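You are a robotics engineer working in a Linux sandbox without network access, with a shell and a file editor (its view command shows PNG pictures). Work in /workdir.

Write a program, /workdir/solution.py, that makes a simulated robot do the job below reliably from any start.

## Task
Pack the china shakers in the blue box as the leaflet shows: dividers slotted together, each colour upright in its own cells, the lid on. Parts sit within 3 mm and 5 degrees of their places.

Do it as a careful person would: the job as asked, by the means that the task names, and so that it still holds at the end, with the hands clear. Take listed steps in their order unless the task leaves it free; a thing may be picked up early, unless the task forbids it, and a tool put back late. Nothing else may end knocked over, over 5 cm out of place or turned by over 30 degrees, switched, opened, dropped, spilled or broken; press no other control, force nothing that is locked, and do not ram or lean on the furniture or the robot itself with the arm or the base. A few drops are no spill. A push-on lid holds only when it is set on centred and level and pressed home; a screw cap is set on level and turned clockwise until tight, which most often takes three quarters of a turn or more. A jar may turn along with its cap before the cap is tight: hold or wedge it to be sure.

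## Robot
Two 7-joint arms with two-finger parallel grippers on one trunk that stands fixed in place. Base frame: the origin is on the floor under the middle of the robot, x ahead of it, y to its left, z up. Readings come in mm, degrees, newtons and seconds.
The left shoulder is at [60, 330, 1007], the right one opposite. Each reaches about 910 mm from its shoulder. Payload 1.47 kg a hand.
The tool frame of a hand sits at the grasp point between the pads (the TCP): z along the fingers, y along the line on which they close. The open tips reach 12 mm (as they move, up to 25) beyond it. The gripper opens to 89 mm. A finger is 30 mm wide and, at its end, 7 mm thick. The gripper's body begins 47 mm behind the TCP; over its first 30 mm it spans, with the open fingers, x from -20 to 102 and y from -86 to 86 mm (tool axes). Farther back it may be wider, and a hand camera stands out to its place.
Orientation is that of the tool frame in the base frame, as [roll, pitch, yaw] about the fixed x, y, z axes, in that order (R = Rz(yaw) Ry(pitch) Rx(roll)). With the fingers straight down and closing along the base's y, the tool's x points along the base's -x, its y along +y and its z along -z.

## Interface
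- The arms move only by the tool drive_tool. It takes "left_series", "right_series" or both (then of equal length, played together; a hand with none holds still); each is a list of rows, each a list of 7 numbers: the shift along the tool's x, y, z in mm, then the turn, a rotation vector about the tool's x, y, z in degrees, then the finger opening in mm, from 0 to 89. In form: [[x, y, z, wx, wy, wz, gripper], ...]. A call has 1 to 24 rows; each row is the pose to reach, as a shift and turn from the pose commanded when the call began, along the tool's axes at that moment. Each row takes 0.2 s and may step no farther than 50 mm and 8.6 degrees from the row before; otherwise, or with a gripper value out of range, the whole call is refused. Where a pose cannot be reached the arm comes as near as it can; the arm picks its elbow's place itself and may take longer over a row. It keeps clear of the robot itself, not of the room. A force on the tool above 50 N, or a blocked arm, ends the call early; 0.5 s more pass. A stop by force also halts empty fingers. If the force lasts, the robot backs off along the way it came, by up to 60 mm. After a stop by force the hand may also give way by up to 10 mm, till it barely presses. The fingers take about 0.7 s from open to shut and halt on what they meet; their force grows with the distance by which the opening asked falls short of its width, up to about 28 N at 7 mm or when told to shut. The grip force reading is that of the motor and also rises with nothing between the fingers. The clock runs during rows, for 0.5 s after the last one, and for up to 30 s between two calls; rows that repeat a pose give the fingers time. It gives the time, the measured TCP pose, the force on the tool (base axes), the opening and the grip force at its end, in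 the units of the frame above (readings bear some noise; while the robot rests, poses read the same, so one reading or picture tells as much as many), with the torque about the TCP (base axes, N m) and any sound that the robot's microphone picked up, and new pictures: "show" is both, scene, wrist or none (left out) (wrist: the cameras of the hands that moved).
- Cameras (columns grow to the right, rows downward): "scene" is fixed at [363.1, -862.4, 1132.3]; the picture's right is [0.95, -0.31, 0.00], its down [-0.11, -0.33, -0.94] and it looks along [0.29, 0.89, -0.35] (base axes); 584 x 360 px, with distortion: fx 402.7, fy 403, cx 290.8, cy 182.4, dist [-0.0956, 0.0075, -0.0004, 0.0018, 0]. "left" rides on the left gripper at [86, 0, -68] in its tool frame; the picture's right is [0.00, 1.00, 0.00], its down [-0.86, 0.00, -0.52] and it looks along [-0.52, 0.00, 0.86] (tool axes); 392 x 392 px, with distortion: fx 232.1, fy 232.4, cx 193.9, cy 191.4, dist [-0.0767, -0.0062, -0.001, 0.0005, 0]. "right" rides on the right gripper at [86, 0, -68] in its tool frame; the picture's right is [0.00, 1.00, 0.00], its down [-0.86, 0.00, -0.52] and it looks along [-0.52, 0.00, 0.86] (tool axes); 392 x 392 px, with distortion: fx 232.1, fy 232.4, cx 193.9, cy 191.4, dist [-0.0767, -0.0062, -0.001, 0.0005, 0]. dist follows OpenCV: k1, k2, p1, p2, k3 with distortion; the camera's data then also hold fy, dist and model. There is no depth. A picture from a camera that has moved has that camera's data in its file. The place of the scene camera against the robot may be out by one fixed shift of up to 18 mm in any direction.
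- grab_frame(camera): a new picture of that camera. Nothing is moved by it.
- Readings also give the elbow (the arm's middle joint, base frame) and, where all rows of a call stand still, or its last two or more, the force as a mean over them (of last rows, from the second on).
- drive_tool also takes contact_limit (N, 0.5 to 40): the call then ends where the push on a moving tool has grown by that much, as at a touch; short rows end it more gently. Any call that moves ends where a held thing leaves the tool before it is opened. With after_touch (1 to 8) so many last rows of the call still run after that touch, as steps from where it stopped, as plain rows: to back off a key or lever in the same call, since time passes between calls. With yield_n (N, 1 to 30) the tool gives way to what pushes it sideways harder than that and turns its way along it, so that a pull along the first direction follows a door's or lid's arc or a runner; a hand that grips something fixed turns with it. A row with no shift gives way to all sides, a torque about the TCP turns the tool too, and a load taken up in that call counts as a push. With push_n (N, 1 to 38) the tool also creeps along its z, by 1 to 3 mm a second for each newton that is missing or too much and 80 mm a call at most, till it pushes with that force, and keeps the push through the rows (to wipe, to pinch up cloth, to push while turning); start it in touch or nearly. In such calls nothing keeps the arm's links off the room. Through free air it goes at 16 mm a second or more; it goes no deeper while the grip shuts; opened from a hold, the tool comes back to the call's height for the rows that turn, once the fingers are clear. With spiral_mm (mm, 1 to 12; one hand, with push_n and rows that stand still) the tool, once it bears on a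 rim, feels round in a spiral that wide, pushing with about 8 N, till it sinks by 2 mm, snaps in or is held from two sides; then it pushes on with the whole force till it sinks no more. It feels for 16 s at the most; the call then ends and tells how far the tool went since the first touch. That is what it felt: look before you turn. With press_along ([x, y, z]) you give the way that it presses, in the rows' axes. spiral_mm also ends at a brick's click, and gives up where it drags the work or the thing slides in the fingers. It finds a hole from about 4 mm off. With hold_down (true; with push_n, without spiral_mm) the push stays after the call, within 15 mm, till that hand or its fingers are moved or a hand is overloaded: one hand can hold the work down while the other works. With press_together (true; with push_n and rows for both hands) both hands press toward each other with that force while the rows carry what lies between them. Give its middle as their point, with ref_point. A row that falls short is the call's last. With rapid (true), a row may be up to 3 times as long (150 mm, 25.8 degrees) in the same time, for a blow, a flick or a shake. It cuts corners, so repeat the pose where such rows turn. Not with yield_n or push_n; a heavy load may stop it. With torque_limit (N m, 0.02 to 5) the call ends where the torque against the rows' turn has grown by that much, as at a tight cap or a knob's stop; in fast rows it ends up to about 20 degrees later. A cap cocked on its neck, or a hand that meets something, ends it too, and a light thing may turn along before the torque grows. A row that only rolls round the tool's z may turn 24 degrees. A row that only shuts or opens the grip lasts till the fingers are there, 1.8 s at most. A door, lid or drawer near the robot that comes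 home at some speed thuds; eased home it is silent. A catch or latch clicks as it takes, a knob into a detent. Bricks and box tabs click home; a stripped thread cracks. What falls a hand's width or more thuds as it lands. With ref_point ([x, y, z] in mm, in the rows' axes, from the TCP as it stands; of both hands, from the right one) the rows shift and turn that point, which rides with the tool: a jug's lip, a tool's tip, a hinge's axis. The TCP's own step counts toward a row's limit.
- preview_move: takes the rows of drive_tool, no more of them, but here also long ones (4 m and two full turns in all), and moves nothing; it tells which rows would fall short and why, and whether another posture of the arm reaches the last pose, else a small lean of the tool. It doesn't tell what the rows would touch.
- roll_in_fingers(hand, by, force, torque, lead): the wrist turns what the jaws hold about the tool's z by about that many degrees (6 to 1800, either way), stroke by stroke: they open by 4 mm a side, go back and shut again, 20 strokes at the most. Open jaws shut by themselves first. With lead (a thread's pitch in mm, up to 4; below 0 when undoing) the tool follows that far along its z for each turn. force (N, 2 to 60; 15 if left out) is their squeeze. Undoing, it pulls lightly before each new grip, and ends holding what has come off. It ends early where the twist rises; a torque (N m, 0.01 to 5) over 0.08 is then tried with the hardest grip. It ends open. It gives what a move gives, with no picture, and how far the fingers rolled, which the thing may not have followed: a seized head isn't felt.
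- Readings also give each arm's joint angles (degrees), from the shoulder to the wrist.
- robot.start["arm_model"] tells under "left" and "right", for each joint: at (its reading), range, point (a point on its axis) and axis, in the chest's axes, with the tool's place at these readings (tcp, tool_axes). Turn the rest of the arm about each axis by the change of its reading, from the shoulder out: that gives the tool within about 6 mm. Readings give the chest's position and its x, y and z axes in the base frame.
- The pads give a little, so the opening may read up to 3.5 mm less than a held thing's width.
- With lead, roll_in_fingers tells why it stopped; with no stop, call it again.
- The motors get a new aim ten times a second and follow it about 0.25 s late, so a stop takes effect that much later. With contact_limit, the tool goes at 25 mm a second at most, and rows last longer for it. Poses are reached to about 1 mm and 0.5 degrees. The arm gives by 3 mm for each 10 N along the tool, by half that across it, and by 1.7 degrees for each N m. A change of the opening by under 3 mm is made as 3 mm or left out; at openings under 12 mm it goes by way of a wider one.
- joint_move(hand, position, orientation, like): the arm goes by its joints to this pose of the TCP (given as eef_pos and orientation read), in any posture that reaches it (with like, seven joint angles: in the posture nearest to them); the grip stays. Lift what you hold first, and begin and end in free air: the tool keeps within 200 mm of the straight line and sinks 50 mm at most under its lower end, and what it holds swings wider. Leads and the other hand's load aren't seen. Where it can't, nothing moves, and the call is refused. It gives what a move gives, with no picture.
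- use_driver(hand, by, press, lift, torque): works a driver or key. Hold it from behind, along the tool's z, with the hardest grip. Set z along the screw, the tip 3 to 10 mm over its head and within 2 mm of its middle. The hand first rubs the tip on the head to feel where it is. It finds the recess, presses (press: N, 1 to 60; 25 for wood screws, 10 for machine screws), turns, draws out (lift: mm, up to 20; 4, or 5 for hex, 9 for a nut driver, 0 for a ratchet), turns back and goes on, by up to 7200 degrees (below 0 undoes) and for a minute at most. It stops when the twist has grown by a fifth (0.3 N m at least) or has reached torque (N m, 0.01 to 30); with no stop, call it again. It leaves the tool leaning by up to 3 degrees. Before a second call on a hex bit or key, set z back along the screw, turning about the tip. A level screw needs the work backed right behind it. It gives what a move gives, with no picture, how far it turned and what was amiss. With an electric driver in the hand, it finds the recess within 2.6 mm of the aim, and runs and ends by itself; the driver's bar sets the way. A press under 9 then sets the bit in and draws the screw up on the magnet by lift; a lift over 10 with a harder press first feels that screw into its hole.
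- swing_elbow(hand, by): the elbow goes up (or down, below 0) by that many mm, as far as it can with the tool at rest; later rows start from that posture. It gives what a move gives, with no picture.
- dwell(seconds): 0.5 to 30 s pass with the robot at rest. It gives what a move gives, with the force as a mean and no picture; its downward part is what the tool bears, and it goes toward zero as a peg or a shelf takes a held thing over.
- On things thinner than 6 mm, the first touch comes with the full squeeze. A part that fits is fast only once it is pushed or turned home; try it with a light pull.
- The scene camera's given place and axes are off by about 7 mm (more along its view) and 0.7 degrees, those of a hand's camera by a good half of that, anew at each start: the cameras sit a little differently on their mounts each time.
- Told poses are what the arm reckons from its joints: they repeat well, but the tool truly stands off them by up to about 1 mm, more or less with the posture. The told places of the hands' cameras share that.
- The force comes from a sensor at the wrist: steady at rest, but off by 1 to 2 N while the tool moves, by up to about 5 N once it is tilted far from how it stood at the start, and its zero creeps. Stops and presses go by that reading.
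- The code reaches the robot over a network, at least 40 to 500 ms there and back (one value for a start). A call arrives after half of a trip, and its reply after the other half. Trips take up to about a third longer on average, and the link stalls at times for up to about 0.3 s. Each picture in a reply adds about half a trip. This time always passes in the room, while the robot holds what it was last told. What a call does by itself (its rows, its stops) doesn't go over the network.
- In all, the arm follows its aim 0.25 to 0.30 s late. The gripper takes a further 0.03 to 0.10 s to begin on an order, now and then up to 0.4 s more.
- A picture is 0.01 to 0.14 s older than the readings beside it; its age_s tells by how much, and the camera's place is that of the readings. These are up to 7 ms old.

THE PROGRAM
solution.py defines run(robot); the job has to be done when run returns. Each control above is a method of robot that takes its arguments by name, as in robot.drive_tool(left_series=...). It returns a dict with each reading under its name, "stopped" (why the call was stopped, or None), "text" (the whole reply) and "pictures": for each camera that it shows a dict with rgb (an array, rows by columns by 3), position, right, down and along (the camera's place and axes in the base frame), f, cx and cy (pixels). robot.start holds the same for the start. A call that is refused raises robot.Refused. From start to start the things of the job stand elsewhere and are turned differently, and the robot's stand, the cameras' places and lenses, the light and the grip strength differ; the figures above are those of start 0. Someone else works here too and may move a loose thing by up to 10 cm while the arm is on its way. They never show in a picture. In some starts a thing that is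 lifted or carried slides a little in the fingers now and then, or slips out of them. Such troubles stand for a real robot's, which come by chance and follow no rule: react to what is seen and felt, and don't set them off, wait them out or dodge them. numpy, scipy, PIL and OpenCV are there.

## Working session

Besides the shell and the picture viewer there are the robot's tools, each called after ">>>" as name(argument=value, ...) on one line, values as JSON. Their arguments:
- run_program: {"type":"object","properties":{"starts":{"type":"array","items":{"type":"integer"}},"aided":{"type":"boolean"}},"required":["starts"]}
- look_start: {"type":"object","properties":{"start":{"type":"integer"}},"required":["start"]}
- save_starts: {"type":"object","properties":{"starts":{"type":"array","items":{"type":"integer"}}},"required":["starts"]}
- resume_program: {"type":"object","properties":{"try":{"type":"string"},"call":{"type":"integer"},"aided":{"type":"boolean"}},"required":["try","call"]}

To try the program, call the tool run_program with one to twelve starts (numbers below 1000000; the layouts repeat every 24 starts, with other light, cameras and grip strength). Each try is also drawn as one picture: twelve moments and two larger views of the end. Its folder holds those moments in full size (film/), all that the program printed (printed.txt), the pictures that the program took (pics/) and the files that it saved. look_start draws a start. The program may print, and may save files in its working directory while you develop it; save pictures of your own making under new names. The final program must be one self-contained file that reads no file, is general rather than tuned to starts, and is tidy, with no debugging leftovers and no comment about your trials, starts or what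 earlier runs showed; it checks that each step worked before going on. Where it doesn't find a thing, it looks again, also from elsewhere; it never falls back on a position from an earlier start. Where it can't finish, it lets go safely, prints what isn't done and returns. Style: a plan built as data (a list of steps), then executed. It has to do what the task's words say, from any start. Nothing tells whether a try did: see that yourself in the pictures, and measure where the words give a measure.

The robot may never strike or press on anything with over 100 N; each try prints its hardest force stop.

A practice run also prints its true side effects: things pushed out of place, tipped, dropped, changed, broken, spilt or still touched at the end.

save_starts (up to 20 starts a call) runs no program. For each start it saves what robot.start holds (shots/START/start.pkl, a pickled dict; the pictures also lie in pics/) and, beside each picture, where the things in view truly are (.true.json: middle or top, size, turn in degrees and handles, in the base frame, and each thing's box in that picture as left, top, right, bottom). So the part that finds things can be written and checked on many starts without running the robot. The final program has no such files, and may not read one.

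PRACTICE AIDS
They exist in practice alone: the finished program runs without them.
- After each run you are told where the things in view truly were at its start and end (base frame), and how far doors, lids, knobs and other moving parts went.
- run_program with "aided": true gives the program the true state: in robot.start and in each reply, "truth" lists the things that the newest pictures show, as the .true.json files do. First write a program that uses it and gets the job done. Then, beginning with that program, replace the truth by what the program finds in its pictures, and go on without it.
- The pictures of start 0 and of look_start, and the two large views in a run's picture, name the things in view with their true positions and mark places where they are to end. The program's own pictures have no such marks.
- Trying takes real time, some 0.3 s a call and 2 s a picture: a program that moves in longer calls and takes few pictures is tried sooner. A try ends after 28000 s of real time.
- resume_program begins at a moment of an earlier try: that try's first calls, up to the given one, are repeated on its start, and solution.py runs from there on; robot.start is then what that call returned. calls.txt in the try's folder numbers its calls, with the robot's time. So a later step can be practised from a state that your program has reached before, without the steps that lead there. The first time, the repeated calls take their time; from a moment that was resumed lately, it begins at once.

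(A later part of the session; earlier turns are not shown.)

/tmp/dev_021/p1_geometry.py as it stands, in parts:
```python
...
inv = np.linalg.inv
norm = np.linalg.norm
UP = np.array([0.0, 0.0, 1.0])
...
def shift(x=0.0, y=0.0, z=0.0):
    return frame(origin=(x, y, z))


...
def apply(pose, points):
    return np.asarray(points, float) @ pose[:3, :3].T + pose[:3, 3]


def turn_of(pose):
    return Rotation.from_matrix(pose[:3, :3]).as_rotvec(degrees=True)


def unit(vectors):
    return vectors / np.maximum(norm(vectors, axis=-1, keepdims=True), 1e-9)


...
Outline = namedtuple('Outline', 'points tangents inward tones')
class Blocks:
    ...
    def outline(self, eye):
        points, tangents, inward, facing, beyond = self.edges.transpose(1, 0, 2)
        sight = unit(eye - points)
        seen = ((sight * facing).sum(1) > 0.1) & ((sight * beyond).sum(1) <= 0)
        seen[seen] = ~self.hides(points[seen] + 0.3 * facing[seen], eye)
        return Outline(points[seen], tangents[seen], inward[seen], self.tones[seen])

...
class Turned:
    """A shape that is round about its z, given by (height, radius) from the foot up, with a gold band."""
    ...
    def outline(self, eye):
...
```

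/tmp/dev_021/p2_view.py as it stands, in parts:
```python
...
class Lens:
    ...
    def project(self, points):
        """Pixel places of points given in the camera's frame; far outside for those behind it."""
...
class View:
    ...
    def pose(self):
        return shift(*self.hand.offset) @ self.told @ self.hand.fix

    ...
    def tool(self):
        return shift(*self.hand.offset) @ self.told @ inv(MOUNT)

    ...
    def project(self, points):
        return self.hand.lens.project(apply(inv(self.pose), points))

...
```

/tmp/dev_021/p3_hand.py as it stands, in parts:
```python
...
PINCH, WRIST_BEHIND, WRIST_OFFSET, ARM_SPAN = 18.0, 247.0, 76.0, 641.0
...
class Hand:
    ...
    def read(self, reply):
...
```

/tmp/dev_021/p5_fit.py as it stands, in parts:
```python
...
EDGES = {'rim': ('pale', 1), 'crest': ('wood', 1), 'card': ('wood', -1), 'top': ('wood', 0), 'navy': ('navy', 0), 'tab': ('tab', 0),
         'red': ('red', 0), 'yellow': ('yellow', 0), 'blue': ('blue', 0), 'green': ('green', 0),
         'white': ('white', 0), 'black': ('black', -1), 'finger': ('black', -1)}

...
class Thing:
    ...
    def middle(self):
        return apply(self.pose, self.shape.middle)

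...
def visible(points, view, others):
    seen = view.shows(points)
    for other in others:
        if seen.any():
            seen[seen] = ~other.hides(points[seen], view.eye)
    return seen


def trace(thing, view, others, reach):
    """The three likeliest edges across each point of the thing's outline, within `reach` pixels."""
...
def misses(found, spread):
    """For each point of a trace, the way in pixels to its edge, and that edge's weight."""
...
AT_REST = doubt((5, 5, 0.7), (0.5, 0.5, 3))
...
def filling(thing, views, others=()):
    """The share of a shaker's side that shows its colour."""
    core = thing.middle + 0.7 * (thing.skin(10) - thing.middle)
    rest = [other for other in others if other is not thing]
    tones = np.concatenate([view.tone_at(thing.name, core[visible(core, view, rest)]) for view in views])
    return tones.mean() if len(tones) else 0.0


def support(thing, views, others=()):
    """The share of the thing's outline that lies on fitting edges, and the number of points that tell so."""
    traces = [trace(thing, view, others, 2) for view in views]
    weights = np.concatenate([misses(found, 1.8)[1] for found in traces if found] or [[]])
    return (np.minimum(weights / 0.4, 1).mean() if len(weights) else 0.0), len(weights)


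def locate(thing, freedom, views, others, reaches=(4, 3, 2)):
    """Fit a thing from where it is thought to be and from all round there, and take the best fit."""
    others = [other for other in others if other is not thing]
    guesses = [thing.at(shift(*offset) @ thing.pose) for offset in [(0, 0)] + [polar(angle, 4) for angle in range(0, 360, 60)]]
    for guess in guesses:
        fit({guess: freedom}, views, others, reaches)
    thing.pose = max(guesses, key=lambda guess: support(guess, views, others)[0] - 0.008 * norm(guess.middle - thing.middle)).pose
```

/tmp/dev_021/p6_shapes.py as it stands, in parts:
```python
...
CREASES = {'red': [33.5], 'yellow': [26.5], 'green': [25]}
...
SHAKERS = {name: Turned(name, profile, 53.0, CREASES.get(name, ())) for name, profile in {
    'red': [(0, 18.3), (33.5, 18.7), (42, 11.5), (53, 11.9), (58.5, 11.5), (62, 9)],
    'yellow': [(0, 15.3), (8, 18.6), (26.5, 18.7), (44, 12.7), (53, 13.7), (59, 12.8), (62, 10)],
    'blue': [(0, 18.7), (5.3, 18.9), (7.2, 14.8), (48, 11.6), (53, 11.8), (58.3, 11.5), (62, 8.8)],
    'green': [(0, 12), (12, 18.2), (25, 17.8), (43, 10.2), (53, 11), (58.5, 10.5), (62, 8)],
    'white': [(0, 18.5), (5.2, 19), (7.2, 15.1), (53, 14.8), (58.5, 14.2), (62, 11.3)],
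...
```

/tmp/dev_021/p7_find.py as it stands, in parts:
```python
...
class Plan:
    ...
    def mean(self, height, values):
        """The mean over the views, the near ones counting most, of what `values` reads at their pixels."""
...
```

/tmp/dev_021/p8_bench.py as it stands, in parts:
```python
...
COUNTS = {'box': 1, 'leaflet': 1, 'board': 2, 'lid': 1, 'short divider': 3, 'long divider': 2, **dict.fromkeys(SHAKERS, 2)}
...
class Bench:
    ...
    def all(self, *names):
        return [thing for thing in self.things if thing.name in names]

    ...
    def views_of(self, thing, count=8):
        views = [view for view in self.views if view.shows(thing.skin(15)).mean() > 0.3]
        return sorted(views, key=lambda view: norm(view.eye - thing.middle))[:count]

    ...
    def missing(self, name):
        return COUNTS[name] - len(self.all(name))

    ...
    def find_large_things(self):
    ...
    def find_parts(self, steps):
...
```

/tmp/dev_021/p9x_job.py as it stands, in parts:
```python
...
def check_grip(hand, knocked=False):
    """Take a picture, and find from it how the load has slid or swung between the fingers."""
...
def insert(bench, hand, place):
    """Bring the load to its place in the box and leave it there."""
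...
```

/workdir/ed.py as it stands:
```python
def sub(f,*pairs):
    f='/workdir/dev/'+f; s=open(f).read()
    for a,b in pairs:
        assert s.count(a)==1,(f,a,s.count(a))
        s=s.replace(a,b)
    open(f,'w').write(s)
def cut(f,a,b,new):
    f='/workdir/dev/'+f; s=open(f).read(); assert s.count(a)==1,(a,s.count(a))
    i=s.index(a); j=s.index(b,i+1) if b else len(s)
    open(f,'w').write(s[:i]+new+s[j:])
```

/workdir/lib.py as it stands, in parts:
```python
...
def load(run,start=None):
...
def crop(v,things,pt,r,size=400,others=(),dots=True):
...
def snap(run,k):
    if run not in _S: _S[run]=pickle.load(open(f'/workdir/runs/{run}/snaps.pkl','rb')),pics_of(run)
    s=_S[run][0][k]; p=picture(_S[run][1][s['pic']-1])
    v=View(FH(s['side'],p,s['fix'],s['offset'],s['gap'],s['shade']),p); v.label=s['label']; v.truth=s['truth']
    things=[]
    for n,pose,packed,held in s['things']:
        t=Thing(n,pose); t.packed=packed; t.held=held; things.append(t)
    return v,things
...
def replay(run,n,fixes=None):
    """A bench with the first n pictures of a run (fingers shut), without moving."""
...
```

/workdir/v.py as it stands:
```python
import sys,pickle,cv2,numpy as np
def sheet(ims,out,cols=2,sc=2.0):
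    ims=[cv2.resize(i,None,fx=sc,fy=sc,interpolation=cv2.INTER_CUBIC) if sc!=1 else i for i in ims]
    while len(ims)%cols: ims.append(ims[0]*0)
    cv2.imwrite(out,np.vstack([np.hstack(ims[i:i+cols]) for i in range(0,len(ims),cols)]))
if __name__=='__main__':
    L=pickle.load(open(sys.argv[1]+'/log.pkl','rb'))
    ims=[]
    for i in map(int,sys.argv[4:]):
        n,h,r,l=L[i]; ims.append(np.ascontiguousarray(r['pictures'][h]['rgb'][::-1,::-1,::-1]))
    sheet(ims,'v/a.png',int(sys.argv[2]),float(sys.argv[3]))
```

```bash
cd /workdir; export OMP_NUM_THREADS=1 OPENBLAS_NUM_THREADS=1; grep -n "see black" runs/021_start61/dbg.txt | cut -c1-80 | tr '\n' ';'; cat > /tmp/b1.py <<'E'
import sys; sys.path.insert(0,'/workdir')
from lib import *
run='021_start61'
S=pickle.load(open(f'/workdir/runs/{run}/snaps.pkl','rb'))
ks=[k for k,s in enumerate(S) if s['label'].startswith('see black')]
print(ks)
ims=[]
for k in [99,101,197,199,210,238]:
    v,th=snap(run,k)
    bl=[t for t in th if t.name=='black']
    t=min(bl,key=lambda t:norm(t.middle[:2]-v.tool[:2,3]))
    ims.append(crop(v,[t],t.middle+12*UP,40,480,th))
sheet(ims,'v/a.png',3,1)
E
python3 /tmp/b1.py
```

```text
191:#99 see black [693.2 -164.2 779.] 0 0.71 138 ;192:#100 see black [693. -164.4 779.] 0 0.69 144 ;193:#101 see black [693. -164.5 779.] 0 0.75 135 ;206:#108 see black [554.2 81. 775.3] 0 0.56 129 ;320:#171 see black [546.4 -310.6 779.] 0 0.73 140 ;321:#172 see black [546.3 -310.6 779.] 0 0.78 144 ;322:#173 see black [546.3 -310.7 779.1] 0 0.74 151 ;338:#182 see black [548.6 30.4 775.3] 0 0.58 126 ;345:#186 see black [557.8 80.5 776.] 0 0.58 347 ;355:#191 see black [550.5 31.6 775.3] 0 0.59 283 ;367:#197 see black [556.3 80.2 776.] 0 0.62 132 ;368:#198 see black [556.2 80.1 776.2] 0 0.6 122 ;369:#199 see black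 [556.2 80. 776.9] 0 0.53 114 ;385:#208 see black [553.3 81.5 775.4] 0 0.59 143 ;389:#210 see black [549.8 31.7 775.4] 0 0.63 131 ;390:#211 see black [549.8 31.6 775.7] 0 0.58 132 ;391:#212 see black [549.8 31.4 776.] 0 0.52 115 ;410:#223 see black [547.6 32.4 775.2] 0 0.65 138 ;417:#227 see black [551.4 82.1 775.6] 0 0.6 374 ;427:#232 see black [545.1 32.6 775.7] 1 0.67 372 ;439:#238 see black [553.1 80.2 775.7] 0 0.62 138 ;440:#239 see black [553. 80.2 775.9] 0 0.59 137 ;441:#240 see black [552.9 80.1 775.9] 0 0.54 122 ;454:#247 see black [550.8 79.4 775.4] 0 0.55 143 ;458:#249 see black [553.8 78.4 775.5] 0 0.62 128 ;459:#250 see black [553.6 78.5 775.8] 0 0.58 133 ;460:#251 see black [553.5 78.1 776.2] 0 0.52 119 ;467:#254 see black [556.6 78.8 776.] 0 0.59 128 ;468:#255 see black [556.6 78.8 776.1] 0 0.58 123 ;469:#256 see black [556.7 78.9 776.5] 0 0.5 112 ;482:#263 see black [555.1 80.5 775.3] 0 0.6 139 ;489:#267 see black [555.9 80.3 775.] 0 0.62 356 ;499:#272 see black [544.8 32.7 775.8] 1 0.66 368 ;[99, 100, 101, 108, 171, 172, 173, 182, 186, 191, 197, 198, 199, 208, 210, 211, 212, 223, 227, 232, 238, 239, 240, 247, 249, 250, 251, 254, 255, 256, 263, 267, 272]
```

View /workdir/v/a.png

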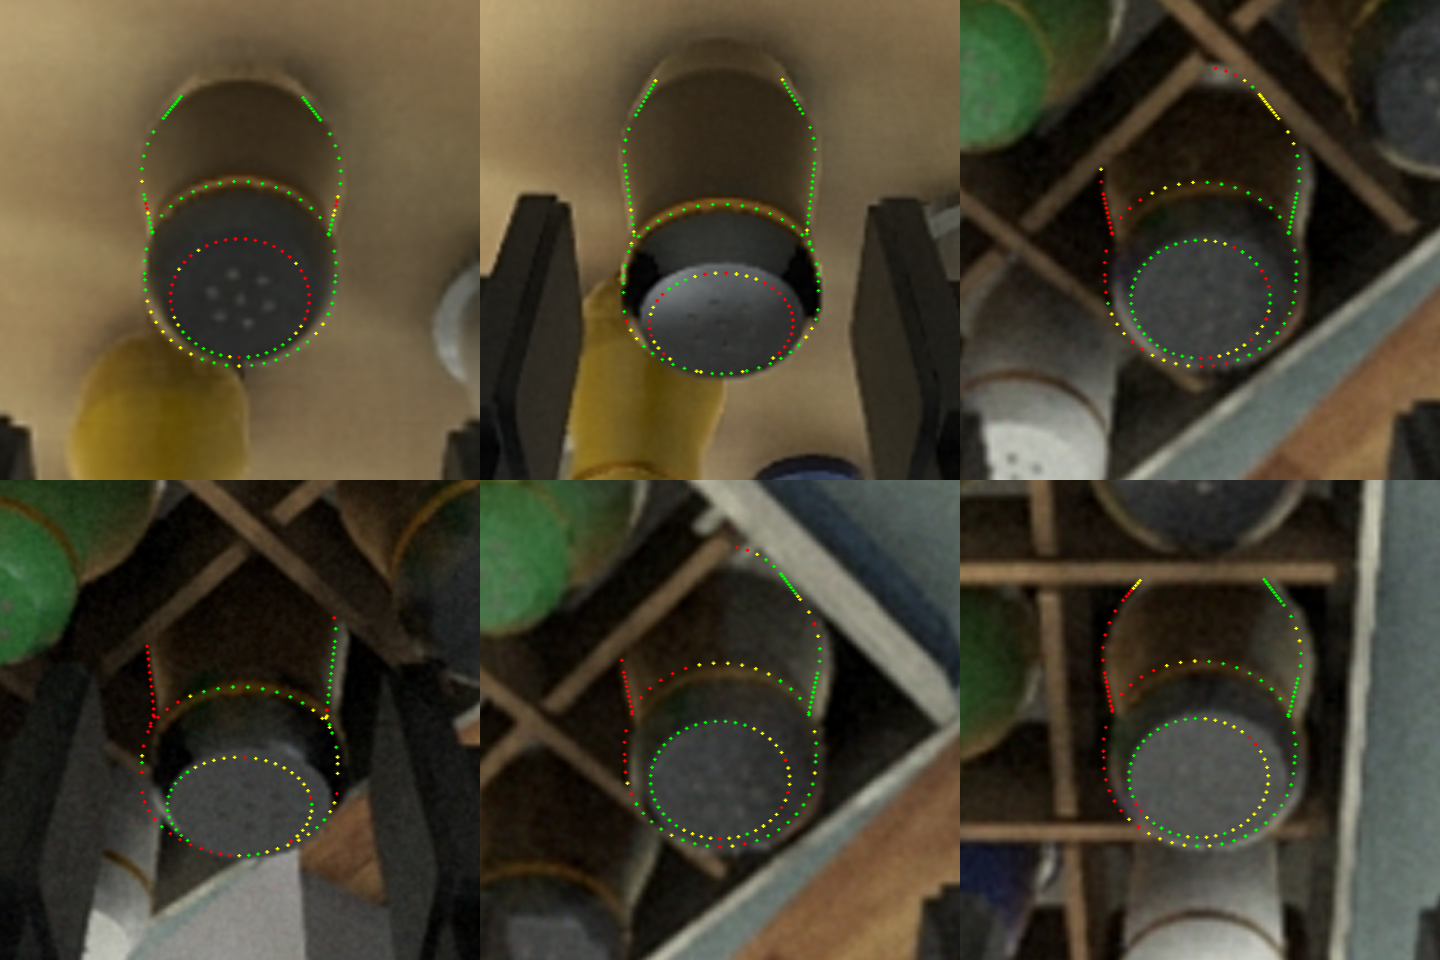

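```bash
cd /workdir; export OMP_NUM_THREADS=1 OPENBLAS_NUM_THREADS=1; cat > /tmp/b2.py <<'E'
import sys; sys.path.insert(0,'/workdir')
import lib
from lib import *
name=sys.argv[1]
jobs=[]
for run in ['021_start61','021_start28','021_start29','021_start30','021_start31','021_start32','021_start34']:
    S=pickle.load(open(f'/workdir/runs/{run}/snaps.pkl','rb'))
    for k,s in enumerate(S):
        if s['label']=='see '+name:
            v,th=snap(run,k)
            bl=[t for t in th if t.name==name]
            t=min(bl,key=lambda t:norm(t.middle[:2]-v.tool[:2,3]))
            if t.tilt<5 and norm(t.middle[:2]-v.tool[:2,3])<40: jobs.append((v,t,th,run,k))
print(len(jobs))
def radial(shape,jobs):
    """mean radial profile of edge response around each feature, in mm"""
    out={}
    for v,t,th,run,k in jobs:
        g=Thing(name,t.pose,shape); others=[o for o in th if o is not t]
        locate(g,AT_REST,[v],others)
        f=trace(g,v,others,5)
        if not f: continue
        box=[o for o in th if o.name=='box'][0]; inb=(np.abs(apply(inv(box.pose),t.middle)[:2])<(98,74)).all()
        o=shape.outline(apply(inv(g.pose),v.eye)); seen=visible(apply(g.pose,o.points),v,others); kinds=o.tones[seen]
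        rad=unit(f.points*(1,1,0)); p0=v.project(apply(g.pose,f.points)); p1=v.project(apply(g.pose,f.points+rad))
        sc=((p1-p0)*f.normals).sum(1)
        ways,w=misses(f,3.5)
        for p,kd,wy,ww,s in zip(f.points,kinds,ways,w,sc):
            if abs(s)>1.0 and ww>.1:
                key=(kd, round(p[2]) if kd!=name else int(np.searchsorted(shape.z,p[2]+.01))-1+.5*(np.abs(shape.z-p[2]).min()>.01), bool(inb))
                out.setdefault(key,[]).append(wy/s)
    for key in sorted(out,key=str):
        x=np.array(out[key]); print(key,len(x),np.percentile(x,(16,50,84)))
profile=eval(sys.argv[2]) if len(sys.argv)>2 else list(zip(SHAKERS[name].z,SHAKERS[name].r))
radial(Turned(name,profile,53.0,CREASES.get(name,())),jobs[::2])
E
time python3 /tmp/b2.py black; python3 /tmp/b2.py black "[(0, 15), (19, 18.5), (43.5, 14.5), (53, 15.9), (58.5, 15.2), (62, 12)]"
```

```text
114
(np.str_('band'), 53, False) 361 [-0.19  0.    0.27]
(np.str_('band'), 53, True) 441 [-1.27 -0.3   0.57]
(np.str_('black'), np.float64(0.0), False) 91 [-1.96  0.34  1.37]
(np.str_('black'), np.float64(0.0), True) 82 [-2.72 -0.46  1.16]
(np.str_('black'), np.float64(0.5), False) 422 [-0.53 -0.06  0.25]
(np.str_('black'), np.float64(0.5), True) 221 [-0.24  0.19  1.1 ]
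(np.str_('black'), np.float64(1.0), False) 218 [-0.66  0.02  0.34]
(np.str_('black'), np.float64(1.0), True) 197 [-0.61 -0.05  2.06]
(np.str_('black'), np.float64(1.5), False) 503 [-1.28 -0.52 -0.01]
(np.str_('black'), np.float64(1.5), True) 430 [-2.4  -0.07  0.32]
(np.str_('black'), np.float64(2.5), False) 102 [-0.29 -0.02  0.47]
(np.str_('black'), np.float64(2.5), True) 93 [-2.25 -0.57  0.44]
(np.str_('black'), np.float64(3.0), False) 100 [-0.43 -0.2   0.02]
(np.str_('black'), np.float64(3.0), True) 116 [-1.95 -0.18  0.77]
(np.str_('black'), np.float64(3.5), False) 96 [-0.42 -0.06  0.15]
(np.str_('black'), np.float64(3.5), True) 107 [-1.76 -0.    0.8 ]
(np.str_('black'), np.float64(4.0), False) 478 [-1.13 -0.46  0.01]
(np.str_('black'), np.float64(4.0), True) 564 [-1.57 -0.01  1.34]
(np.str_('black'), np.float64(4.5), False) 16 [-0.52  0.84  1.49]
(np.str_('black'), np.float64(4.5), True) 8 [0.06 0.8  1.65]
(np.str_('black'), np.float64(5.0), False) 37 [-0.45  0.79  1.5 ]
(np.str_('black'), np.float64(5.0), True) 29 [-0.64  0.22  0.91]
(np.str_('crease'), 62, False) 957 [-0.06  1.17  1.81]
(np.str_('crease'), 62, True) 1299 [-0.12  0.57  1.96]
114
(np.str_('band'), 53, False) 340 [-1.02 -0.79 -0.46]
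(np.str_('band'), 53, True) 395 [-1.31 -0.54  0.04]
(np.str_('black'), np.float64(0.0), False) 42 [-2.23 -0.03  1.34]
(np.str_('black'), np.float64(0.0), True) 89 [-2.56 -0.66  0.74]
(np.str_('black'), np.float64(0.5), False) 416 [-0.55 -0.1   0.25]
(np.str_('black'), np.float64(0.5), True) 241 [-0.3   0.42  1.05]
(np.str_('black'), np.float64(1.0), False) 220 [-0.65  0.05  0.37]
(np.str_('black'), np.float64(1.0), True) 196 [-0.89  0.1   1.76]
(np.str_('black'), np.float64(1.5), False) 474 [-1.39 -0.64 -0.13]
(np.str_('black'), np.float64(1.5), True) 388 [-2.08 -0.29  0.45]
(np.str_('black'), np.float64(2.5), False) 80 [-0.86 -0.33  0.3 ]
(np.str_('black'), np.float64(2.5), True) 69 [-1.97 -0.81  0.02]
(np.str_('black'), np.float64(3.0), False) 120 [-1.08 -0.86 -0.64]
(np.str_('black'), np.float64(3.0), True) 158 [-1.94 -0.59  0.68]
(np.str_('black'), np.float64(3.5), False) 96 [-1.13 -0.63 -0.39]
(np.str_('black'), np.float64(3.5), True) 111 [-1.34 -0.25  1.15]
(np.str_('black'), np.float64(4.0), False) 425 [-1.51 -0.94 -0.51]
(np.str_('black'), np.float64(4.0), True) 511 [-1.46 -0.24  1.53]
(np.str_('black'), np.float64(4.5), False) 17 [-0.21 -0.11  0.  ]
(np.str_('black'), np.float64(4.5), True) 17 [-1.44  0.11  1.48]
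(np.str_('black'), np.float64(5.0), False) 85 [-0.29 -0.03  0.08]
(np.str_('black'), np.float64(5.0), True) 65 [-1.06 -0.1   1.63]
(np.str_('crease'), 62, False) 867 [-0.16  0.12  0.69]
(np.str_('crease'), 62, True) 1218 [-0.38  0.35  1.18]
real	0m17.972s
user	0m16.964s
sys	0m0.623s
```

```bash
cd /workdir; export OMP_NUM_THREADS=1 OPENBLAS_NUM_THREADS=1; sed -i 's/print(key,len(x)/print(str(key[0]),float(key[1]),key[2],len(x)/' /tmp/b2.py; python3 /tmp/b2.py black "[(0, 15), (19, 18.5), (43.5, 14.2), (53, 15.2), (58.5, 14.6), (62, 12.3)]" | grep "band\|crease\| 4.0"; for c in red yellow blue green white; do echo $c; python3 /tmp/b2.py $c | grep "band\|crease"; done
```

```text
band 53.0 False 361 [-0.32 -0.13  0.01]
band 53.0 True 441 [-0.58 -0.06  0.25]
black 4.0 False 281 [-1.   -0.53  0.01]
black 4.0 True 372 [-1.74 -0.58  1.14]
crease 62.0 False 708 [-0.39 -0.08  0.57]
crease 62.0 True 992 [-0.5   0.06  0.74]
red
band 53.0 False 386 [-0.55 -0.17  0.07]
band 53.0 True 31 [-0.43 -0.09  0.3 ]
crease 34.0 False 406 [0.16 0.5  0.85]
crease 34.0 True 30 [0.09 0.61 1.22]
crease 62.0 False 1145 [-0.2   0.06  0.57]
crease 62.0 True 79 [-0.39 -0.07  0.28]
yellow
band 53.0 False 174 [-0.78  0.68  1.24]
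crease 26.0 False 344 [-0.17  0.13  0.45]
crease 62.0 False 1193 [0.05 0.39 1.17]
blue
band 53.0 False 519 [-0.11 -0.01  0.19]
band 53.0 True 162 [0.01 0.15 0.48]
crease 62.0 False 1131 [-0.08  0.17  0.65]
crease 62.0 True 457 [0.   0.42 1.54]
green
band 53.0 False 467 [-0.21 -0.07  0.04]
band 53.0 True 8 [-0.09  0.2   0.75]
crease 25.0 False 495 [-0.21  0.14  0.47]
crease 62.0 False 996 [-0.21  0.05  0.45]
crease 62.0 True 26 [-0.07  0.14  1.63]
white
band 53.0 False 386 [-0.15 -0.01  0.22]
band 53.0 True 207 [-0.3  -0.02  0.25]
crease 62.0 False 843 [0.29 0.62 1.02]
crease 62.0 True 550 [0.48 0.76 1.8 ]
```

```bash
cd /workdir; export OMP_NUM_THREADS=1 OPENBLAS_NUM_THREADS=1; cat > /tmp/b3.py <<'E'
import sys; sys.path.insert(0,'/workdir')
import lib
from lib import *
name=sys.argv[1]
jobs=[]
for run in ['021_start61','021_start28','021_start29','021_start30','021_start31','021_start32','021_start34']:
    S=pickle.load(open(f'/workdir/runs/{run}/snaps.pkl','rb'))
    L=open(f'/workdir/runs/{run}/dbg.txt').read().split('\n'); first=0
    for a,b in zip(L,L[1:]):
        if a.startswith('#') and b.startswith('PLACED '+name):
            first+=1
            if first>2: break
            k=int(a.split()[0][1:]); v,th=snap(run,k)
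            t=min([t for t in th if t.name==name],key=lambda t:norm(t.middle[:2]-v.tool[:2,3]))
            jobs.append((v,t,th,run,k))
for prof in sys.argv[2:]:
    shape=Turned(name,eval(prof),53.0,CREASES.get(name,())); R=[]
    for v,t,th,run,k in jobs:
        box=[o for o in th if o.name=='box'][0]; p=apply(inv(box.pose),t.middle); cell=np.r_[(np.round(p[0]/49-.5)+.5)*49,np.round(p[1]/49)*49,4]
        g=Thing(name,box.pose@shift(*cell),shape); others=[o for o in th if o is not t]
        locate(g,AT_REST,[v],others); e=apply(inv(box.pose),g.middle)-cell-shape.middle
        R.append([*e,support(g,[v],others)[0]])
    R=np.array(R); print(prof); print(np.hypot(R[:,0],R[:,1]),R[:,3].mean())
E
python3 /tmp/b3.py black "[(0, 15), (19, 18.5), (43.5, 14.2), (53, 15.2), (58.5, 14.6), (62, 10.5)]" "[(0, 15), (19, 18.5), (43.5, 14.2), (53, 15.2), (58.5, 14.6), (62, 12.4)]" "[(0, 15), (19, 18.5), (43.5, 13.8), (53, 15.1), (58.5, 14.4), (62, 12.4)]"; python3 /tmp/b3.py white "[(0, 18.5), (5.2, 19), (7.2, 15.1), (53, 14.8), (58.5, 14.2), (62, 11.3)]" "[(0, 18.5), (5.2, 19), (7.2, 15.1), (53, 14.8), (58.5, 14.2), (62, 12.1)]"
```

```text
[(0, 15), (19, 18.5), (43.5, 14.2), (53, 15.2), (58.5, 14.6), (62, 10.5)]
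[1.51 1.88 1.55 2.39 0.47 0.53 2.34 1.26 1.29 1.37 1.05 1.63 1.28 1.46] 0.5646411675068254
[(0, 15), (19, 18.5), (43.5, 14.2), (53, 15.2), (58.5, 14.6), (62, 12.4)]
[1.23 0.9  1.43 1.35 0.47 0.74 1.99 1.13 2.51 1.12 0.95 1.33 0.93 1.16] 0.6376037854315512
[(0, 15), (19, 18.5), (43.5, 13.8), (53, 15.1), (58.5, 14.4), (62, 12.4)]
[1.1  1.02 1.3  1.19 0.26 0.76 1.62 0.96 2.17 1.09 0.53 1.22 0.55 0.89] 0.6491402538965394
[(0, 18.5), (5.2, 19), (7.2, 15.1), (53, 14.8), (58.5, 14.2), (62, 11.3)]
[0.83 0.49 0.63 0.13 0.89 0.88 0.73 1.13 0.89 0.61 0.85 0.55 0.28 0.38] 0.7463286088331876
[(0, 18.5), (5.2, 19), (7.2, 15.1), (53, 14.8), (58.5, 14.2), (62, 12.1)]
[0.74 0.65 0.78 0.05 0.95 0.52 0.51 1.03 0.46 0.7  0.83 0.72 0.47 0.19] 0.7880367791167303
```

```bash
cd /workdir; export OMP_NUM_THREADS=1 OPENBLAS_NUM_THREADS=1; sed -e '/^for prof/,$d' /tmp/b3.py > /tmp/b4.py; cat >> /tmp/b4.py <<'E'
def test(shape,label,ims=None):
    R=[]
    for v,t,th,run,k in jobs:
        box=[o for o in th if o.name=='box'][0]; p=apply(inv(box.pose),t.middle); cell=np.r_[(np.round(p[0]/49-.5)+.5)*49,np.round(p[1]/49)*49,4]
        g=Thing(name,box.pose@shift(*cell),shape); others=[o for o in th if o is not t]
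        locate(g,AT_REST,[v],others); e=apply(inv(box.pose),g.middle)-cell-shape.middle
        R.append([*e,support(g,[v],others)[0]])
        if ims is not None: ims.append(crop(v,[g],g.middle+20*UP,32,360,others))
    R=np.array(R); print(label,np.hypot(R[:,0],R[:,1]),R[:,3].mean())
P=[(0, 15), (19, 18.5), (43.5, 13.8), (53, 15.1), (58.5, 14.4), (62, 12.4)]
S=Turned(name,P,53.0,()); ims=[]
test(S,'as is',ims); sheet(ims[:12],'v/a.png',4,1)
class Head(Turned):
    def outline(s,eye):
        o=Turned.outline(s,eye); k=o.tones!=s.tone
        return Outline(*(p[k] for p in o))
test(Head(name,P,53.0,()),'band+crease')
lib.EDGES['black']=('black',0); test(S,'sign 0')
del lib.EDGES['black']; test(S,'plain')
E
python3 /tmp/b4.py black
```

```text
as is [1.1  1.02 1.3  1.19 0.26 0.76 1.62 0.96 2.17 1.09 0.53 1.22 0.55 0.89] 0.6491402538965394
band+crease [0.87 1.2  0.69 0.72 0.84 5.71 1.73 0.46 1.04 0.97 0.49 0.39 0.68 0.45] 0.9201766935174097
sign 0 [1.34 1.62 0.73 1.68 0.44 5.42 2.13 0.73 1.69 0.77 1.14 1.07 1.03 1.02] 0.7316603612596625
plain [1.38 1.12 1.14 0.68 0.47 5.78 2.09 0.81 1.86 0.88 1.18 1.27 0.93 1.11] 0.9163610140831004
```

View /workdir/v/a.png

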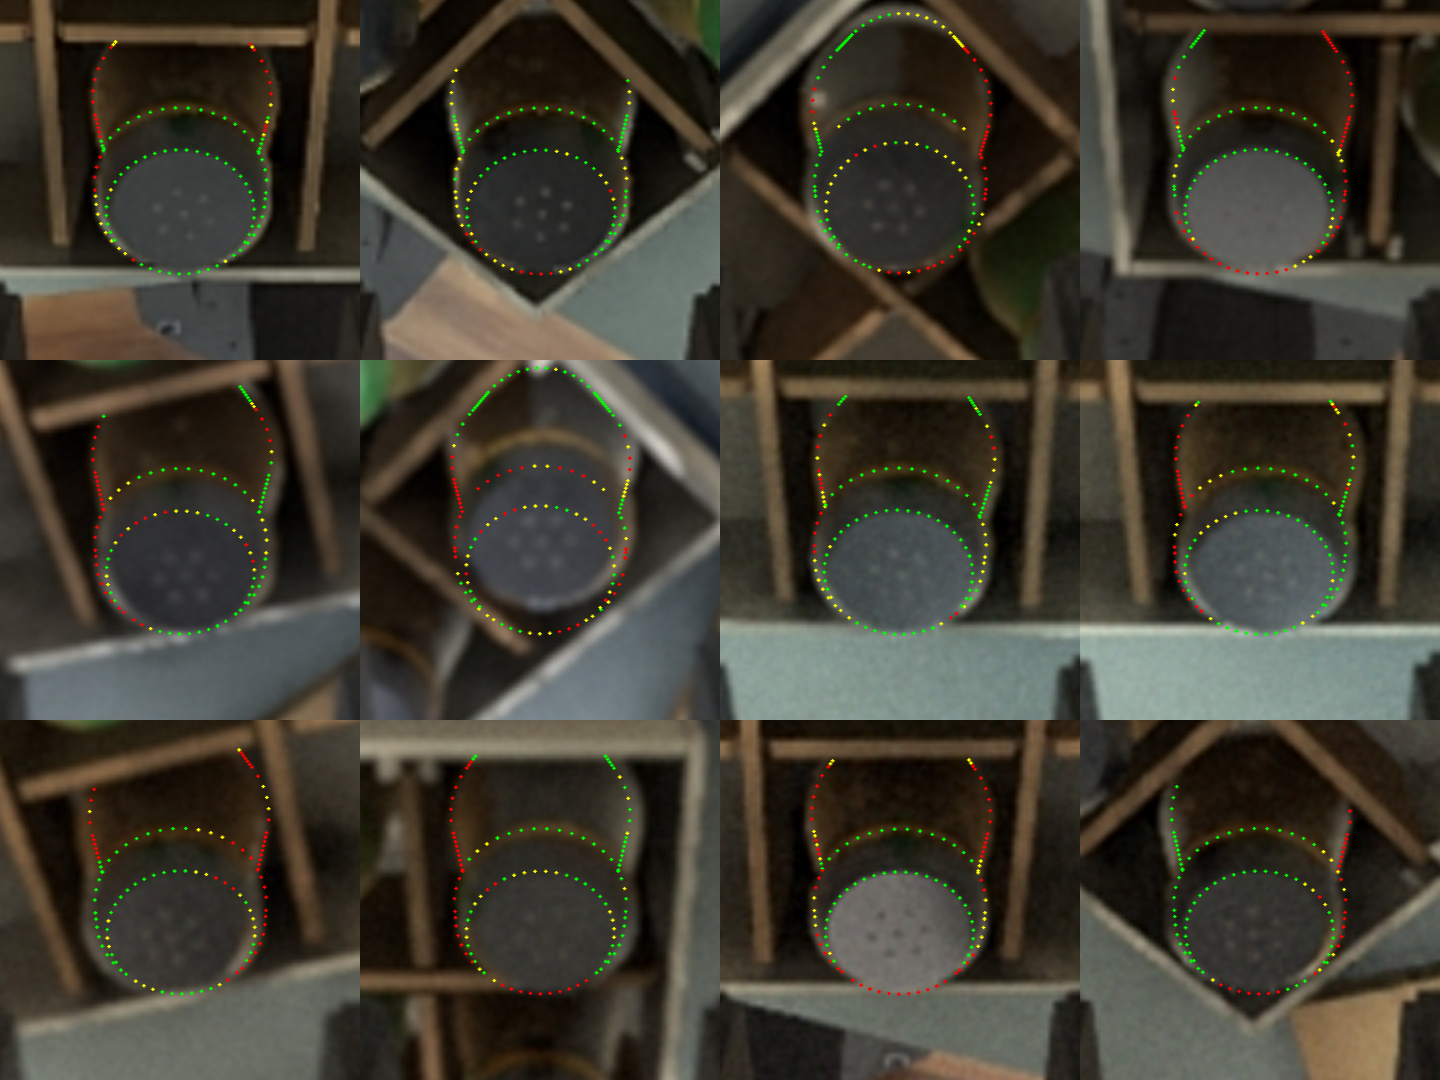

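```bash
cd /workdir; export OMP_NUM_THREADS=1 OPENBLAS_NUM_THREADS=1; grep -n -B34 "^PLACED black.*1060.8" runs/021_start29/dbg.txt | cut -c1-170; sed -i '/^P=\[/,$d' /tmp/b4.py; cp /tmp/b4.py /tmp/b5.py; cat >> /tmp/b5.py <<'E'
for P in ([(0, 15.5), (19, 19.2), (43.5, 14.9), (53, 15.8), (58.5, 15.4), (62, 12.4)],[(0, 16), (19, 19.6), (43.5, 15.3), (53, 16), (58.5, 15.8), (62, 12.4)]):
    S=Turned(name,P,53.0,()); ims=[]
    lib.EDGES['black']=('black',-1); test(S,'dark')
    lib.EDGES['black']=('black',0); test(S,'sign 0')
    del lib.EDGES['black']; test(S,'plain',ims)
sheet(ims[:12],'v/a.png',4,1)
E
python3 /tmp/b5.py black
```

```text
358-#195 see blue [571.1 -254.4 779.] 0 0.69 129 true[-0.1 -0.6 -0.] t0
359-shut 24.1 23.6 [-0. 0.3 0.4] [0.4 -0.3 -0.2] F [-0.5 0.5 0.3]
360-#196 grip blue [-0. 0.1 0.2] [-0. -0. -0.] 0.7 true[0.4 -1.1 -0.2] t0
361-inland [570.6 -254.5] [690.6 -254.5]
362-insert blue (0, 0) lean [0.1 0.2] spin 24 slack 31
363-#197 grip blue [0. 0. 0.2] [0. 0. 0.] 0.87 true[0.1 -0.8 -0.5] t0
364-#198 measure_box [0.1 0.4 0.7 -0.1] 0.99 226 true[-0.9 -1.1 -0.8] t0 y0.5
365-#199 grip blue [0. 0.1 0.2] [0. 0. 0.] 0.9 true[-0.6 -0.6 -0.4] t0
366-#200 measure_box [-0.2 -0.4 -0.3 0.] 0.91 219 true[-0.7 -0.7 -0.5] t0 y0.5
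367-miss [0.5 0.2 -0.2] [-0. -0.1 0.2] TRUE[-0.2 0.8 49.] t0
368-ease row 9 (right hand): F changed by as much [-0.5 0.4 9.7] 0.0 F [-0.7 0.5 0.7] gap 24.1
369-touched -0.25
370-#201 measure_box [-0.1 -0. 0.1 -0.] 0.92 220 true[-0.6 -0.6 -0.6] t0 y0.5
371-#202 see blue [604. 61.6 775.9] 0 0.67 127 true[0. -0.6 -0.9] t0
372-PLACED blue [1. 1.3 0.3] [0.1 0.1 0.] 0.7 TRUE[-0.7 1.6 0.] t0 1018.5
373-clasp right black [568.3 -320. 779.5] 0 lean [-0. -0.] spin -1 cost 36.3 1018.5
374-#203 see black [569. -319.9 779.2] 0 0.73 138 
375-#204 see black [568.8 -320.3 778.7] 0 0.77 146 
376-#205 see black [568.5 -320.4 778.4] 0 0.69 136 
377-shut 31.7 30.4 [-0.6 0.6 -0.1] [0.3 -0.2 0.] F [-0.5 0.4 0.2]
378-#206 grip black [0. 0.1 -0.4] [-0. -0. -0.] 0.54 
379-inland [568.5 -319.8] [688.5 -319.8]
380-insert black (0, 0) lean [0.1 0.1] spin -12 slack 27
381-#207 grip black [-0.5 -0. 6.4] [-0. -5. -0.] 0.48 
382-#208 measure_box [-0.1 0.4 -0.3 0.1] 0.96 198 true[-0.6 -1.1 -0.4] t0 y0.5
383-#209 grip black [-1.6 0. 8.9] [0. -5. 0.] 0.53 
384-#210 measure_box [-0.2 -0.3 -0.2 -0.] 0.96 174 true[-0.4 -0.8 -0.1] t0 y0.5
385-miss [-0.9 -0.1 -1.6] [0. -0.1 -0.1] 
386-#211 grip black [-2. -0. 10.1] [0. -5. 0.] 0.52 
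387-#212 measure_box [-0.1 0.2 0. 0.] 0.95 176 true[-0.3 -1. -0.2] t0 y0.5
388-miss [0.4 0. -2.2] [0. -0.1 -0.1] 
389-touched -9.6
390-#213 measure_box [0.3 0.2 0. -0.1] 0.96 199 true[-0.6 -1.1 -0.2] t0 y0.5
391-#214 see black [664.1 -31.9 775.3] 0 0.55 151 
392:PLACED black [-0. -0.6 0.1] [-0.1 -0.1 0.] 0.2  1060.8
dark [2.09 2.89 1.89 1.7  1.34 4.37 0.84 1.59 2.82 1.65 0.51 1.92 1.57 1.25] 0.6203605010887092
sign 0 [0.4  0.66 0.39 0.79 0.8  5.12 1.71 0.75 0.72 0.7  0.43 0.24 0.27 0.99] 0.7900865559718895
plain [0.41 0.98 0.46 0.68 1.27 5.3  1.69 0.73 0.51 0.75 0.34 0.42 0.34 0.98] 0.9339486152742716
dark [2.2  2.72 2.17 2.15 1.67 4.4  1.28 1.66 3.4  2.06 0.49 2.6  1.83 2.46] 0.6219345678151161
sign 0 [0.2  0.58 0.67 0.7  1.41 4.95 1.6  0.58 0.26 0.79 0.41 0.25 0.18 0.99] 0.7997419824063172
plain [0.16 0.58 1.33 0.69 1.46 5.05 1.53 0.96 0.39 0.79 0.49 0.15 0.24 1.12] 0.9155125234614585
```

```bash
cd /workdir; export OMP_NUM_THREADS=1 OPENBLAS_NUM_THREADS=1; sed -i "s/^name=sys.argv\[1\]/name=sys.argv[1]; lib.EDGES['black']=('black',0)/" /tmp/b2.py; python3 /tmp/b2.py black "[(0, 16), (19, 19.4), (43.5, 15.1), (53, 15.9), (58.5, 15.6), (62, 12.4)]"; cat t_stock.py | head -40
```

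```text
114
band 53.0 False 369 [-0.85 -0.37 -0.14]
band 53.0 True 460 [-0.67 -0.41 -0.15]
black 0.0 False 25 [-0.54  0.3   1.46]
black 0.0 True 56 [-0.57  0.44  1.15]
black 0.5 False 407 [-0.95 -0.35  0.09]
black 0.5 True 164 [-0.64  0.37  1.11]
black 1.0 False 208 [-1.27 -0.39  0.11]
black 1.0 True 223 [0.06 0.34 0.73]
black 1.5 False 498 [-1.53 -0.65  0.15]
black 1.5 True 578 [0.13 0.34 0.58]
black 2.5 False 107 [-1.31 -0.46  0.11]
black 2.5 True 118 [-0.1   0.15  0.62]
black 3.0 False 70 [-1.33 -0.7  -0.15]
black 3.0 True 108 [-0.3  -0.14  0.14]
black 3.5 False 93 [-1.23 -0.61 -0.16]
black 3.5 True 128 [-0.4  -0.22 -0.01]
black 4.0 False 448 [-2.07 -1.17 -0.31]
black 4.0 True 615 [-1.14 -0.54  0.56]
black 4.5 False 24 [-0.97 -0.56 -0.22]
black 4.5 True 20 [-1.18 -0.97  0.97]
black 5.0 False 100 [-0.67 -0.39 -0.23]
black 5.0 True 88 [-1.37 -1.06  0.09]
crease 62.0 False 866 [-0.79  0.    0.52]
crease 62.0 True 1212 [-0.52  0.07  0.64]
from lib import *
run=sys.argv[1]; b=replay(run,int(sys.argv[2]))
b.find_large_things(); print([(t.name,xyyaw(t.pose)) for t in b.things])
fit({b.box: doubt((20, 20, 0.01), (0.1, 0.1, 10))}, b.views, (), (12, 8, 5, 3, 2), b.hands)
b.things=[]; b.find_large_things(); b.find_parts([])
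print({n:b.missing(n) for n in COUNTS if b.missing(n)})
for t in b.things: print(t.name,t.middle.round(),round(t.tilt),round(support(t,b.views_of(t),b.things)[0],2),end='; ')
```

```bash
cd /workdir; export OMP_NUM_THREADS=1 OPENBLAS_NUM_THREADS=1; cp -r dev /tmp/dev_old; python3 - <<'E'
from ed import *
sub('dev/p6_shapes.py',("[(0, 15), (19, 18.5), (43.5, 14.2), (53, 15.2), (58.5, 14.6), (62, 10.5)]","[(0, 16.2), (19, 19.4), (43.5, 15.2), (53, 15.7), (58.5, 15.2), (62, 12.4)]"),
 ("(58.5, 14.2), (62, 11.3)","(58.5, 14.2), (62, 12)"),("(58.3, 11.5), (62, 8.8)","(58.3, 11.5), (62, 9)"),("(59, 12.8), (62, 10)","(59, 12.8), (62, 10.4)"))
sub('dev/p5_fit.py',("'black': ('black', -1)","'black': ('black', 0)"))
E
cat > /tmp/g1.py <<'E'
import sys; sys.path.insert(0,'/workdir')
import lib
from lib import *
name='black'
class H: pass
for run in ['021_start61','021_start28','021_start29','021_start30','021_start31','021_start32','021_start34']:
    S=pickle.load(open(f'/workdir/runs/{run}/snaps.pkl','rb')); L={int(l.split()[0][1:]):l for l in open(f'/workdir/runs/{run}/dbg.txt') if l.startswith('#')}
    last=None; out=[]
    for k,s in enumerate(S):
        if s['label']!='grip '+name: continue
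        v,th=snap(run,k); t=[t for t in th if t.held][0]
        h=H(); h.pose=v.tool; h.gap=v.gap; h.look=lambda:v; h.load=t
        if S[k-1]['label'].startswith('see'): h.first_grip=first=grip=inv(v.tool)@t.pose; out.append('|')
        h.first_grip=first; h.grip=grip; t.pose=v.tool@grip
        check_grip(h); grip=h.grip; ch=grip@inv(first); p=apply(ch,PINCH*UP)-PINCH*UP
        out.append(f'{p[1]:.1f},{p[2]:.1f},{turn_of(ch)[1]:.0f}({support(t,[v])[0]:.2f} was {L[k].split()[-1]})')
    print(run,' '.join(out))
E
python3 /tmp/g1.py
```

```text
021_start61 | -0.0,-0.1,-0(0.77 was 0.76) 0.0,0.6,-0(0.60 was 0.6) 0.0,0.5,-0(0.66 was 0.66) | 0.0,-0.0,0(0.70 was 0.7) 0.1,-0.7,-0(0.73 was 0.73) 0.1,-0.6,-0(0.71 was 0.71) 0.2,-0.7,-0(0.74 was 0.74) | -0.1,-0.1,-0(0.65 was 0.64) 0.3,-0.2,-0(0.58 was 0.62) 0.0,-0.2,-0(0.59 was 0.56) -0.0,-0.2,-0(0.59 was 0.56) | -0.2,-0.0,-0(0.62 was 0.6) 0.2,-0.0,-0(0.59 was 0.61) -0.0,0.1,-0(0.61 was 0.64) 0.2,0.1,-0(0.60 was 0.64) 0.1,0.0,-0(0.61 was 0.68) | -0.2,-0.1,-0(0.59 was 0.55) -0.0,-0.1,-0(0.60 was 0.59) -0.1,-0.4,-0(0.57 was 0.56) | -0.4,-0.5,-0(0.60 was 0.52) | 0.1,-0.1,-0(0.45 was 0.43) 0.0,0.3,-0(0.60 was 0.61) -0.2,0.2,-0(0.58 was 0.56)
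021_start28 | -0.0,0.0,-0(0.67 was 0.65) 0.2,-0.1,-0(0.63 was 0.62) 0.0,-0.4,-0(0.58 was 0.56) | -0.0,-0.0,-0(0.62 was 0.61) 0.0,2.1,-0(0.52 was 0.5) -0.0,-1.6,-0(0.57 was 0.55) -0.1,-1.5,-0(0.52 was 0.52) 0.0,-1.6,-0(0.54 was 0.54) | 0.2,-0.0,-0(0.54 was 0.52) -0.2,-0.0,-0(0.63 was 0.63) -0.1,-0.0,-0(0.64 was 0.65) 0.0,-0.0,-0(0.64 was 0.64) -0.0,0.0,-0(0.61 was 0.62) 0.0,0.0,-0(0.64 was 0.66)
021_start29 | 0.1,-0.0,-0(0.64 was 0.63) 0.0,-0.2,-0(0.58 was 0.58) -0.1,-0.1,-0(0.58 was 0.57) | 0.1,-0.1,0(0.55 was 0.54) -0.1,6.6,-5(0.62 was 0.48) -0.0,9.0,-5(0.53 was 0.53) -0.1,10.4,-5(0.53 was 0.52) | 0.1,-0.0,-0(0.57 was 0.56) -0.4,0.0,-0(0.62 was 0.62) -0.1,0.0,-0(0.56 was 0.55) | -0.0,-0.0,-0(0.55 was 0.54) 0.4,0.0,-0(0.59 was 0.59) 0.0,0.0,-0(0.57 was 0.57)
021_start30 | 0.1,0.1,-0(0.64 was 0.64) 0.1,0.2,-0(0.64 was 0.64) | -0.0,-0.0,0(0.47 was 0.48) -0.1,-0.0,-0(0.67 was 0.67) | -0.0,-0.0,-0(0.79 was 0.79) -0.1,-0.3,-0(0.71 was 0.71) -0.1,-0.7,-0(0.69 was 0.68) | -0.1,-0.0,-0(0.55 was 0.55) 0.3,-0.4,-0(0.66 was 0.66) 0.2,-0.5,-0(0.62 was 0.62) | -0.0,-0.1,-0(0.75 was 0.75) 0.2,-0.1,-0(0.69 was 0.68) -0.1,-0.1,-0(0.79 was 0.79) | -0.1,-0.1,-0(0.62 was 0.6) | 0.0,-0.1,-0(0.45 was 0.45) -0.4,-0.3,-0(0.66 was 0.66) -0.3,-0.4,-0(0.62 was 0.62)
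021_start31 | 0.1,-0.9,0(0.54 was 0.52) -0.1,1.5,-0(0.52 was 0.52) | 0.1,-0.0,-0(0.68 was 0.67) 0.1,-0.1,-0(0.64 was 0.64) -0.0,-0.1,-0(0.64 was 0.64) | 0.2,0.2,-0(0.56 was 0.55) 0.2,-1.5,-0(0.54 was 0.53) 0.1,-1.6,-0(0.52 was 0.53)
021_start32 | -0.0,-0.2,-0(0.91 was 0.91) 0.1,-0.3,-0(0.96 was 0.96) | 0.1,0.3,-0(0.52 was 0.43) -0.1,-0.1,-0(0.64 was 0.58) | -0.0,0.2,-0(0.65 was 0.63) 0.1,1.5,-0(0.56 was 0.55) 0.0,-0.5,-0(0.52 was 0.51) | 0.0,-0.0,-0(0.72 was 0.73) -0.0,-0.0,-0(0.78 was 0.78) 0.0,0.1,-0(0.79 was 0.79)
021_start34 | 0.1,-0.1,-0(0.68 was 0.66) -0.3,2.1,-0(0.52 was 0.5) -0.0,0.5,-0(0.52 was 0.54) -0.1,0.5,-0(0.52 was 0.53) | 0.1,-0.1,-0(0.68 was 0.68) -0.2,-0.9,-0(0.69 was 0.68) 0.0,-0.6,-0(0.63 was 0.62)Traceback (most recent call last):
  File "<stdin>", line 2, in <module>
  File "/workdir/ed.py", line 2, in sub
    f='/workdir/dev/'+f; s=open(f).read()
                           ~~~~^^^
FileNotFoundError: [Errno 2] No such file or directory: '/workdir/dev/dev/p6_shapes.py'
```

```bash
cd /workdir; export OMP_NUM_THREADS=1 OPENBLAS_NUM_THREADS=1; cat > /tmp/s1.py <<'E'
import sys,re; sys.path.insert(0,'/workdir')
import lib
from lib import *
for run in sys.argv[1:]:
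    txt=open(f'/workdir/runs/{run}/dbg.txt').read()
    m=re.search(r'^stock (\d+) (\d+) (\{.*\})',txt,re.M); n=int(m.group(2))-2
    c=re.search(r'^calib \[.*?\] \[(.*?)\] \[(.*?)\]',txt,re.M); fx=[[float(x) for x in g.split()] for g in c.groups()]
    b=replay(run,n,fx); b.workers=b.hands; b.find_large_things(); b.find_parts([])
    S=pickle.load(open(f'/workdir/runs/{run}/snaps.pkl','rb'))[0]
    old=[Thing(n_,p) for n_,p,_,_ in S['things'] if n_=='black']
    print(run,m.group(3),{k:b.missing(k) for k in COUNTS if b.missing(k)},[(round(min(norm(t.middle-o.middle) for o in old),1),round(t.tilt),round(support(t,b.views_of(t),b.things)[0],2),round(filling(t,b.views_of(t),b.things),2)) for t in b.all('black')],flush=True)
E
(python3 /tmp/s1.py 021_start61 021_start28 021_start29 021_start30 021_start31 021_start32 021_start34 > /tmp/s1a.txt 2>&1 & python3 /tmp/s1.py 020_start24 020_start26 020_start27 020_start35 020_start60 020_start62 020_start68 >/tmp/s1b.txt 2>&1; wait); cat /tmp/s1a.txt /tmp/s1b.txt | sed 's/np.float[0-9]*//g'
```

```text
021_start61 {} {} [((0.4), 0, (0.92), (0.86)), ((0.4), 0, (0.9), (0.83))]
021_start28 {} {} [((0.4), 0, (0.87), (0.81)), ((0.4), 0, (0.87), (0.88))]
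021_start29 {} {} [((0.1), 0, (0.89), (0.83)), ((0.2), 0, (0.86), (0.88))]
021_start30 {} {} [((0.2), 0, (0.88), (0.87)), ((7.9), 94, (0.67), (0.81))]
021_start31 {} {} [((0.2), 0, (0.84), (0.73)), ((0.8), 0, (0.85), (0.89))]
021_start32 {} {} [((0.6), 96, (0.96), (0.98)), ((0.4), 0, (0.9), (0.89))]
021_start34 {} {} [((0.1), 0, (0.89), (0.86)), ((0.4), 0, (0.81), (0.82))]
020_start24 {} {} [((0.2), 0, (0.84), (0.85)), ((0.7), 99, (0.73), (0.82))]
020_start26 {} {} [((0.1), 0, (0.87), (0.86)), ((0.1), 0, (0.84), (0.83))]
020_start27 {} {} [((0.6), 94, (0.89), (0.83)), ((0.3), 0, (0.86), (0.79))]
020_start35 {} {} [((0.1), 95, (0.91), (0.86)), ((0.4), 0, (0.84), (0.74))]
020_start60 {} {} [((0.4), 0, (0.88), (0.74)), ((0.4), 93, (0.83), (0.78))]
020_start62 {} {} [((1.2), 95, (0.92), (0.91)), ((0.1), 0, (0.88), (0.7))]
020_start68 {} {} [((0.2), 0, (0.89), (0.88)), ((0.1), 0, (0.87), (0.76))]
```

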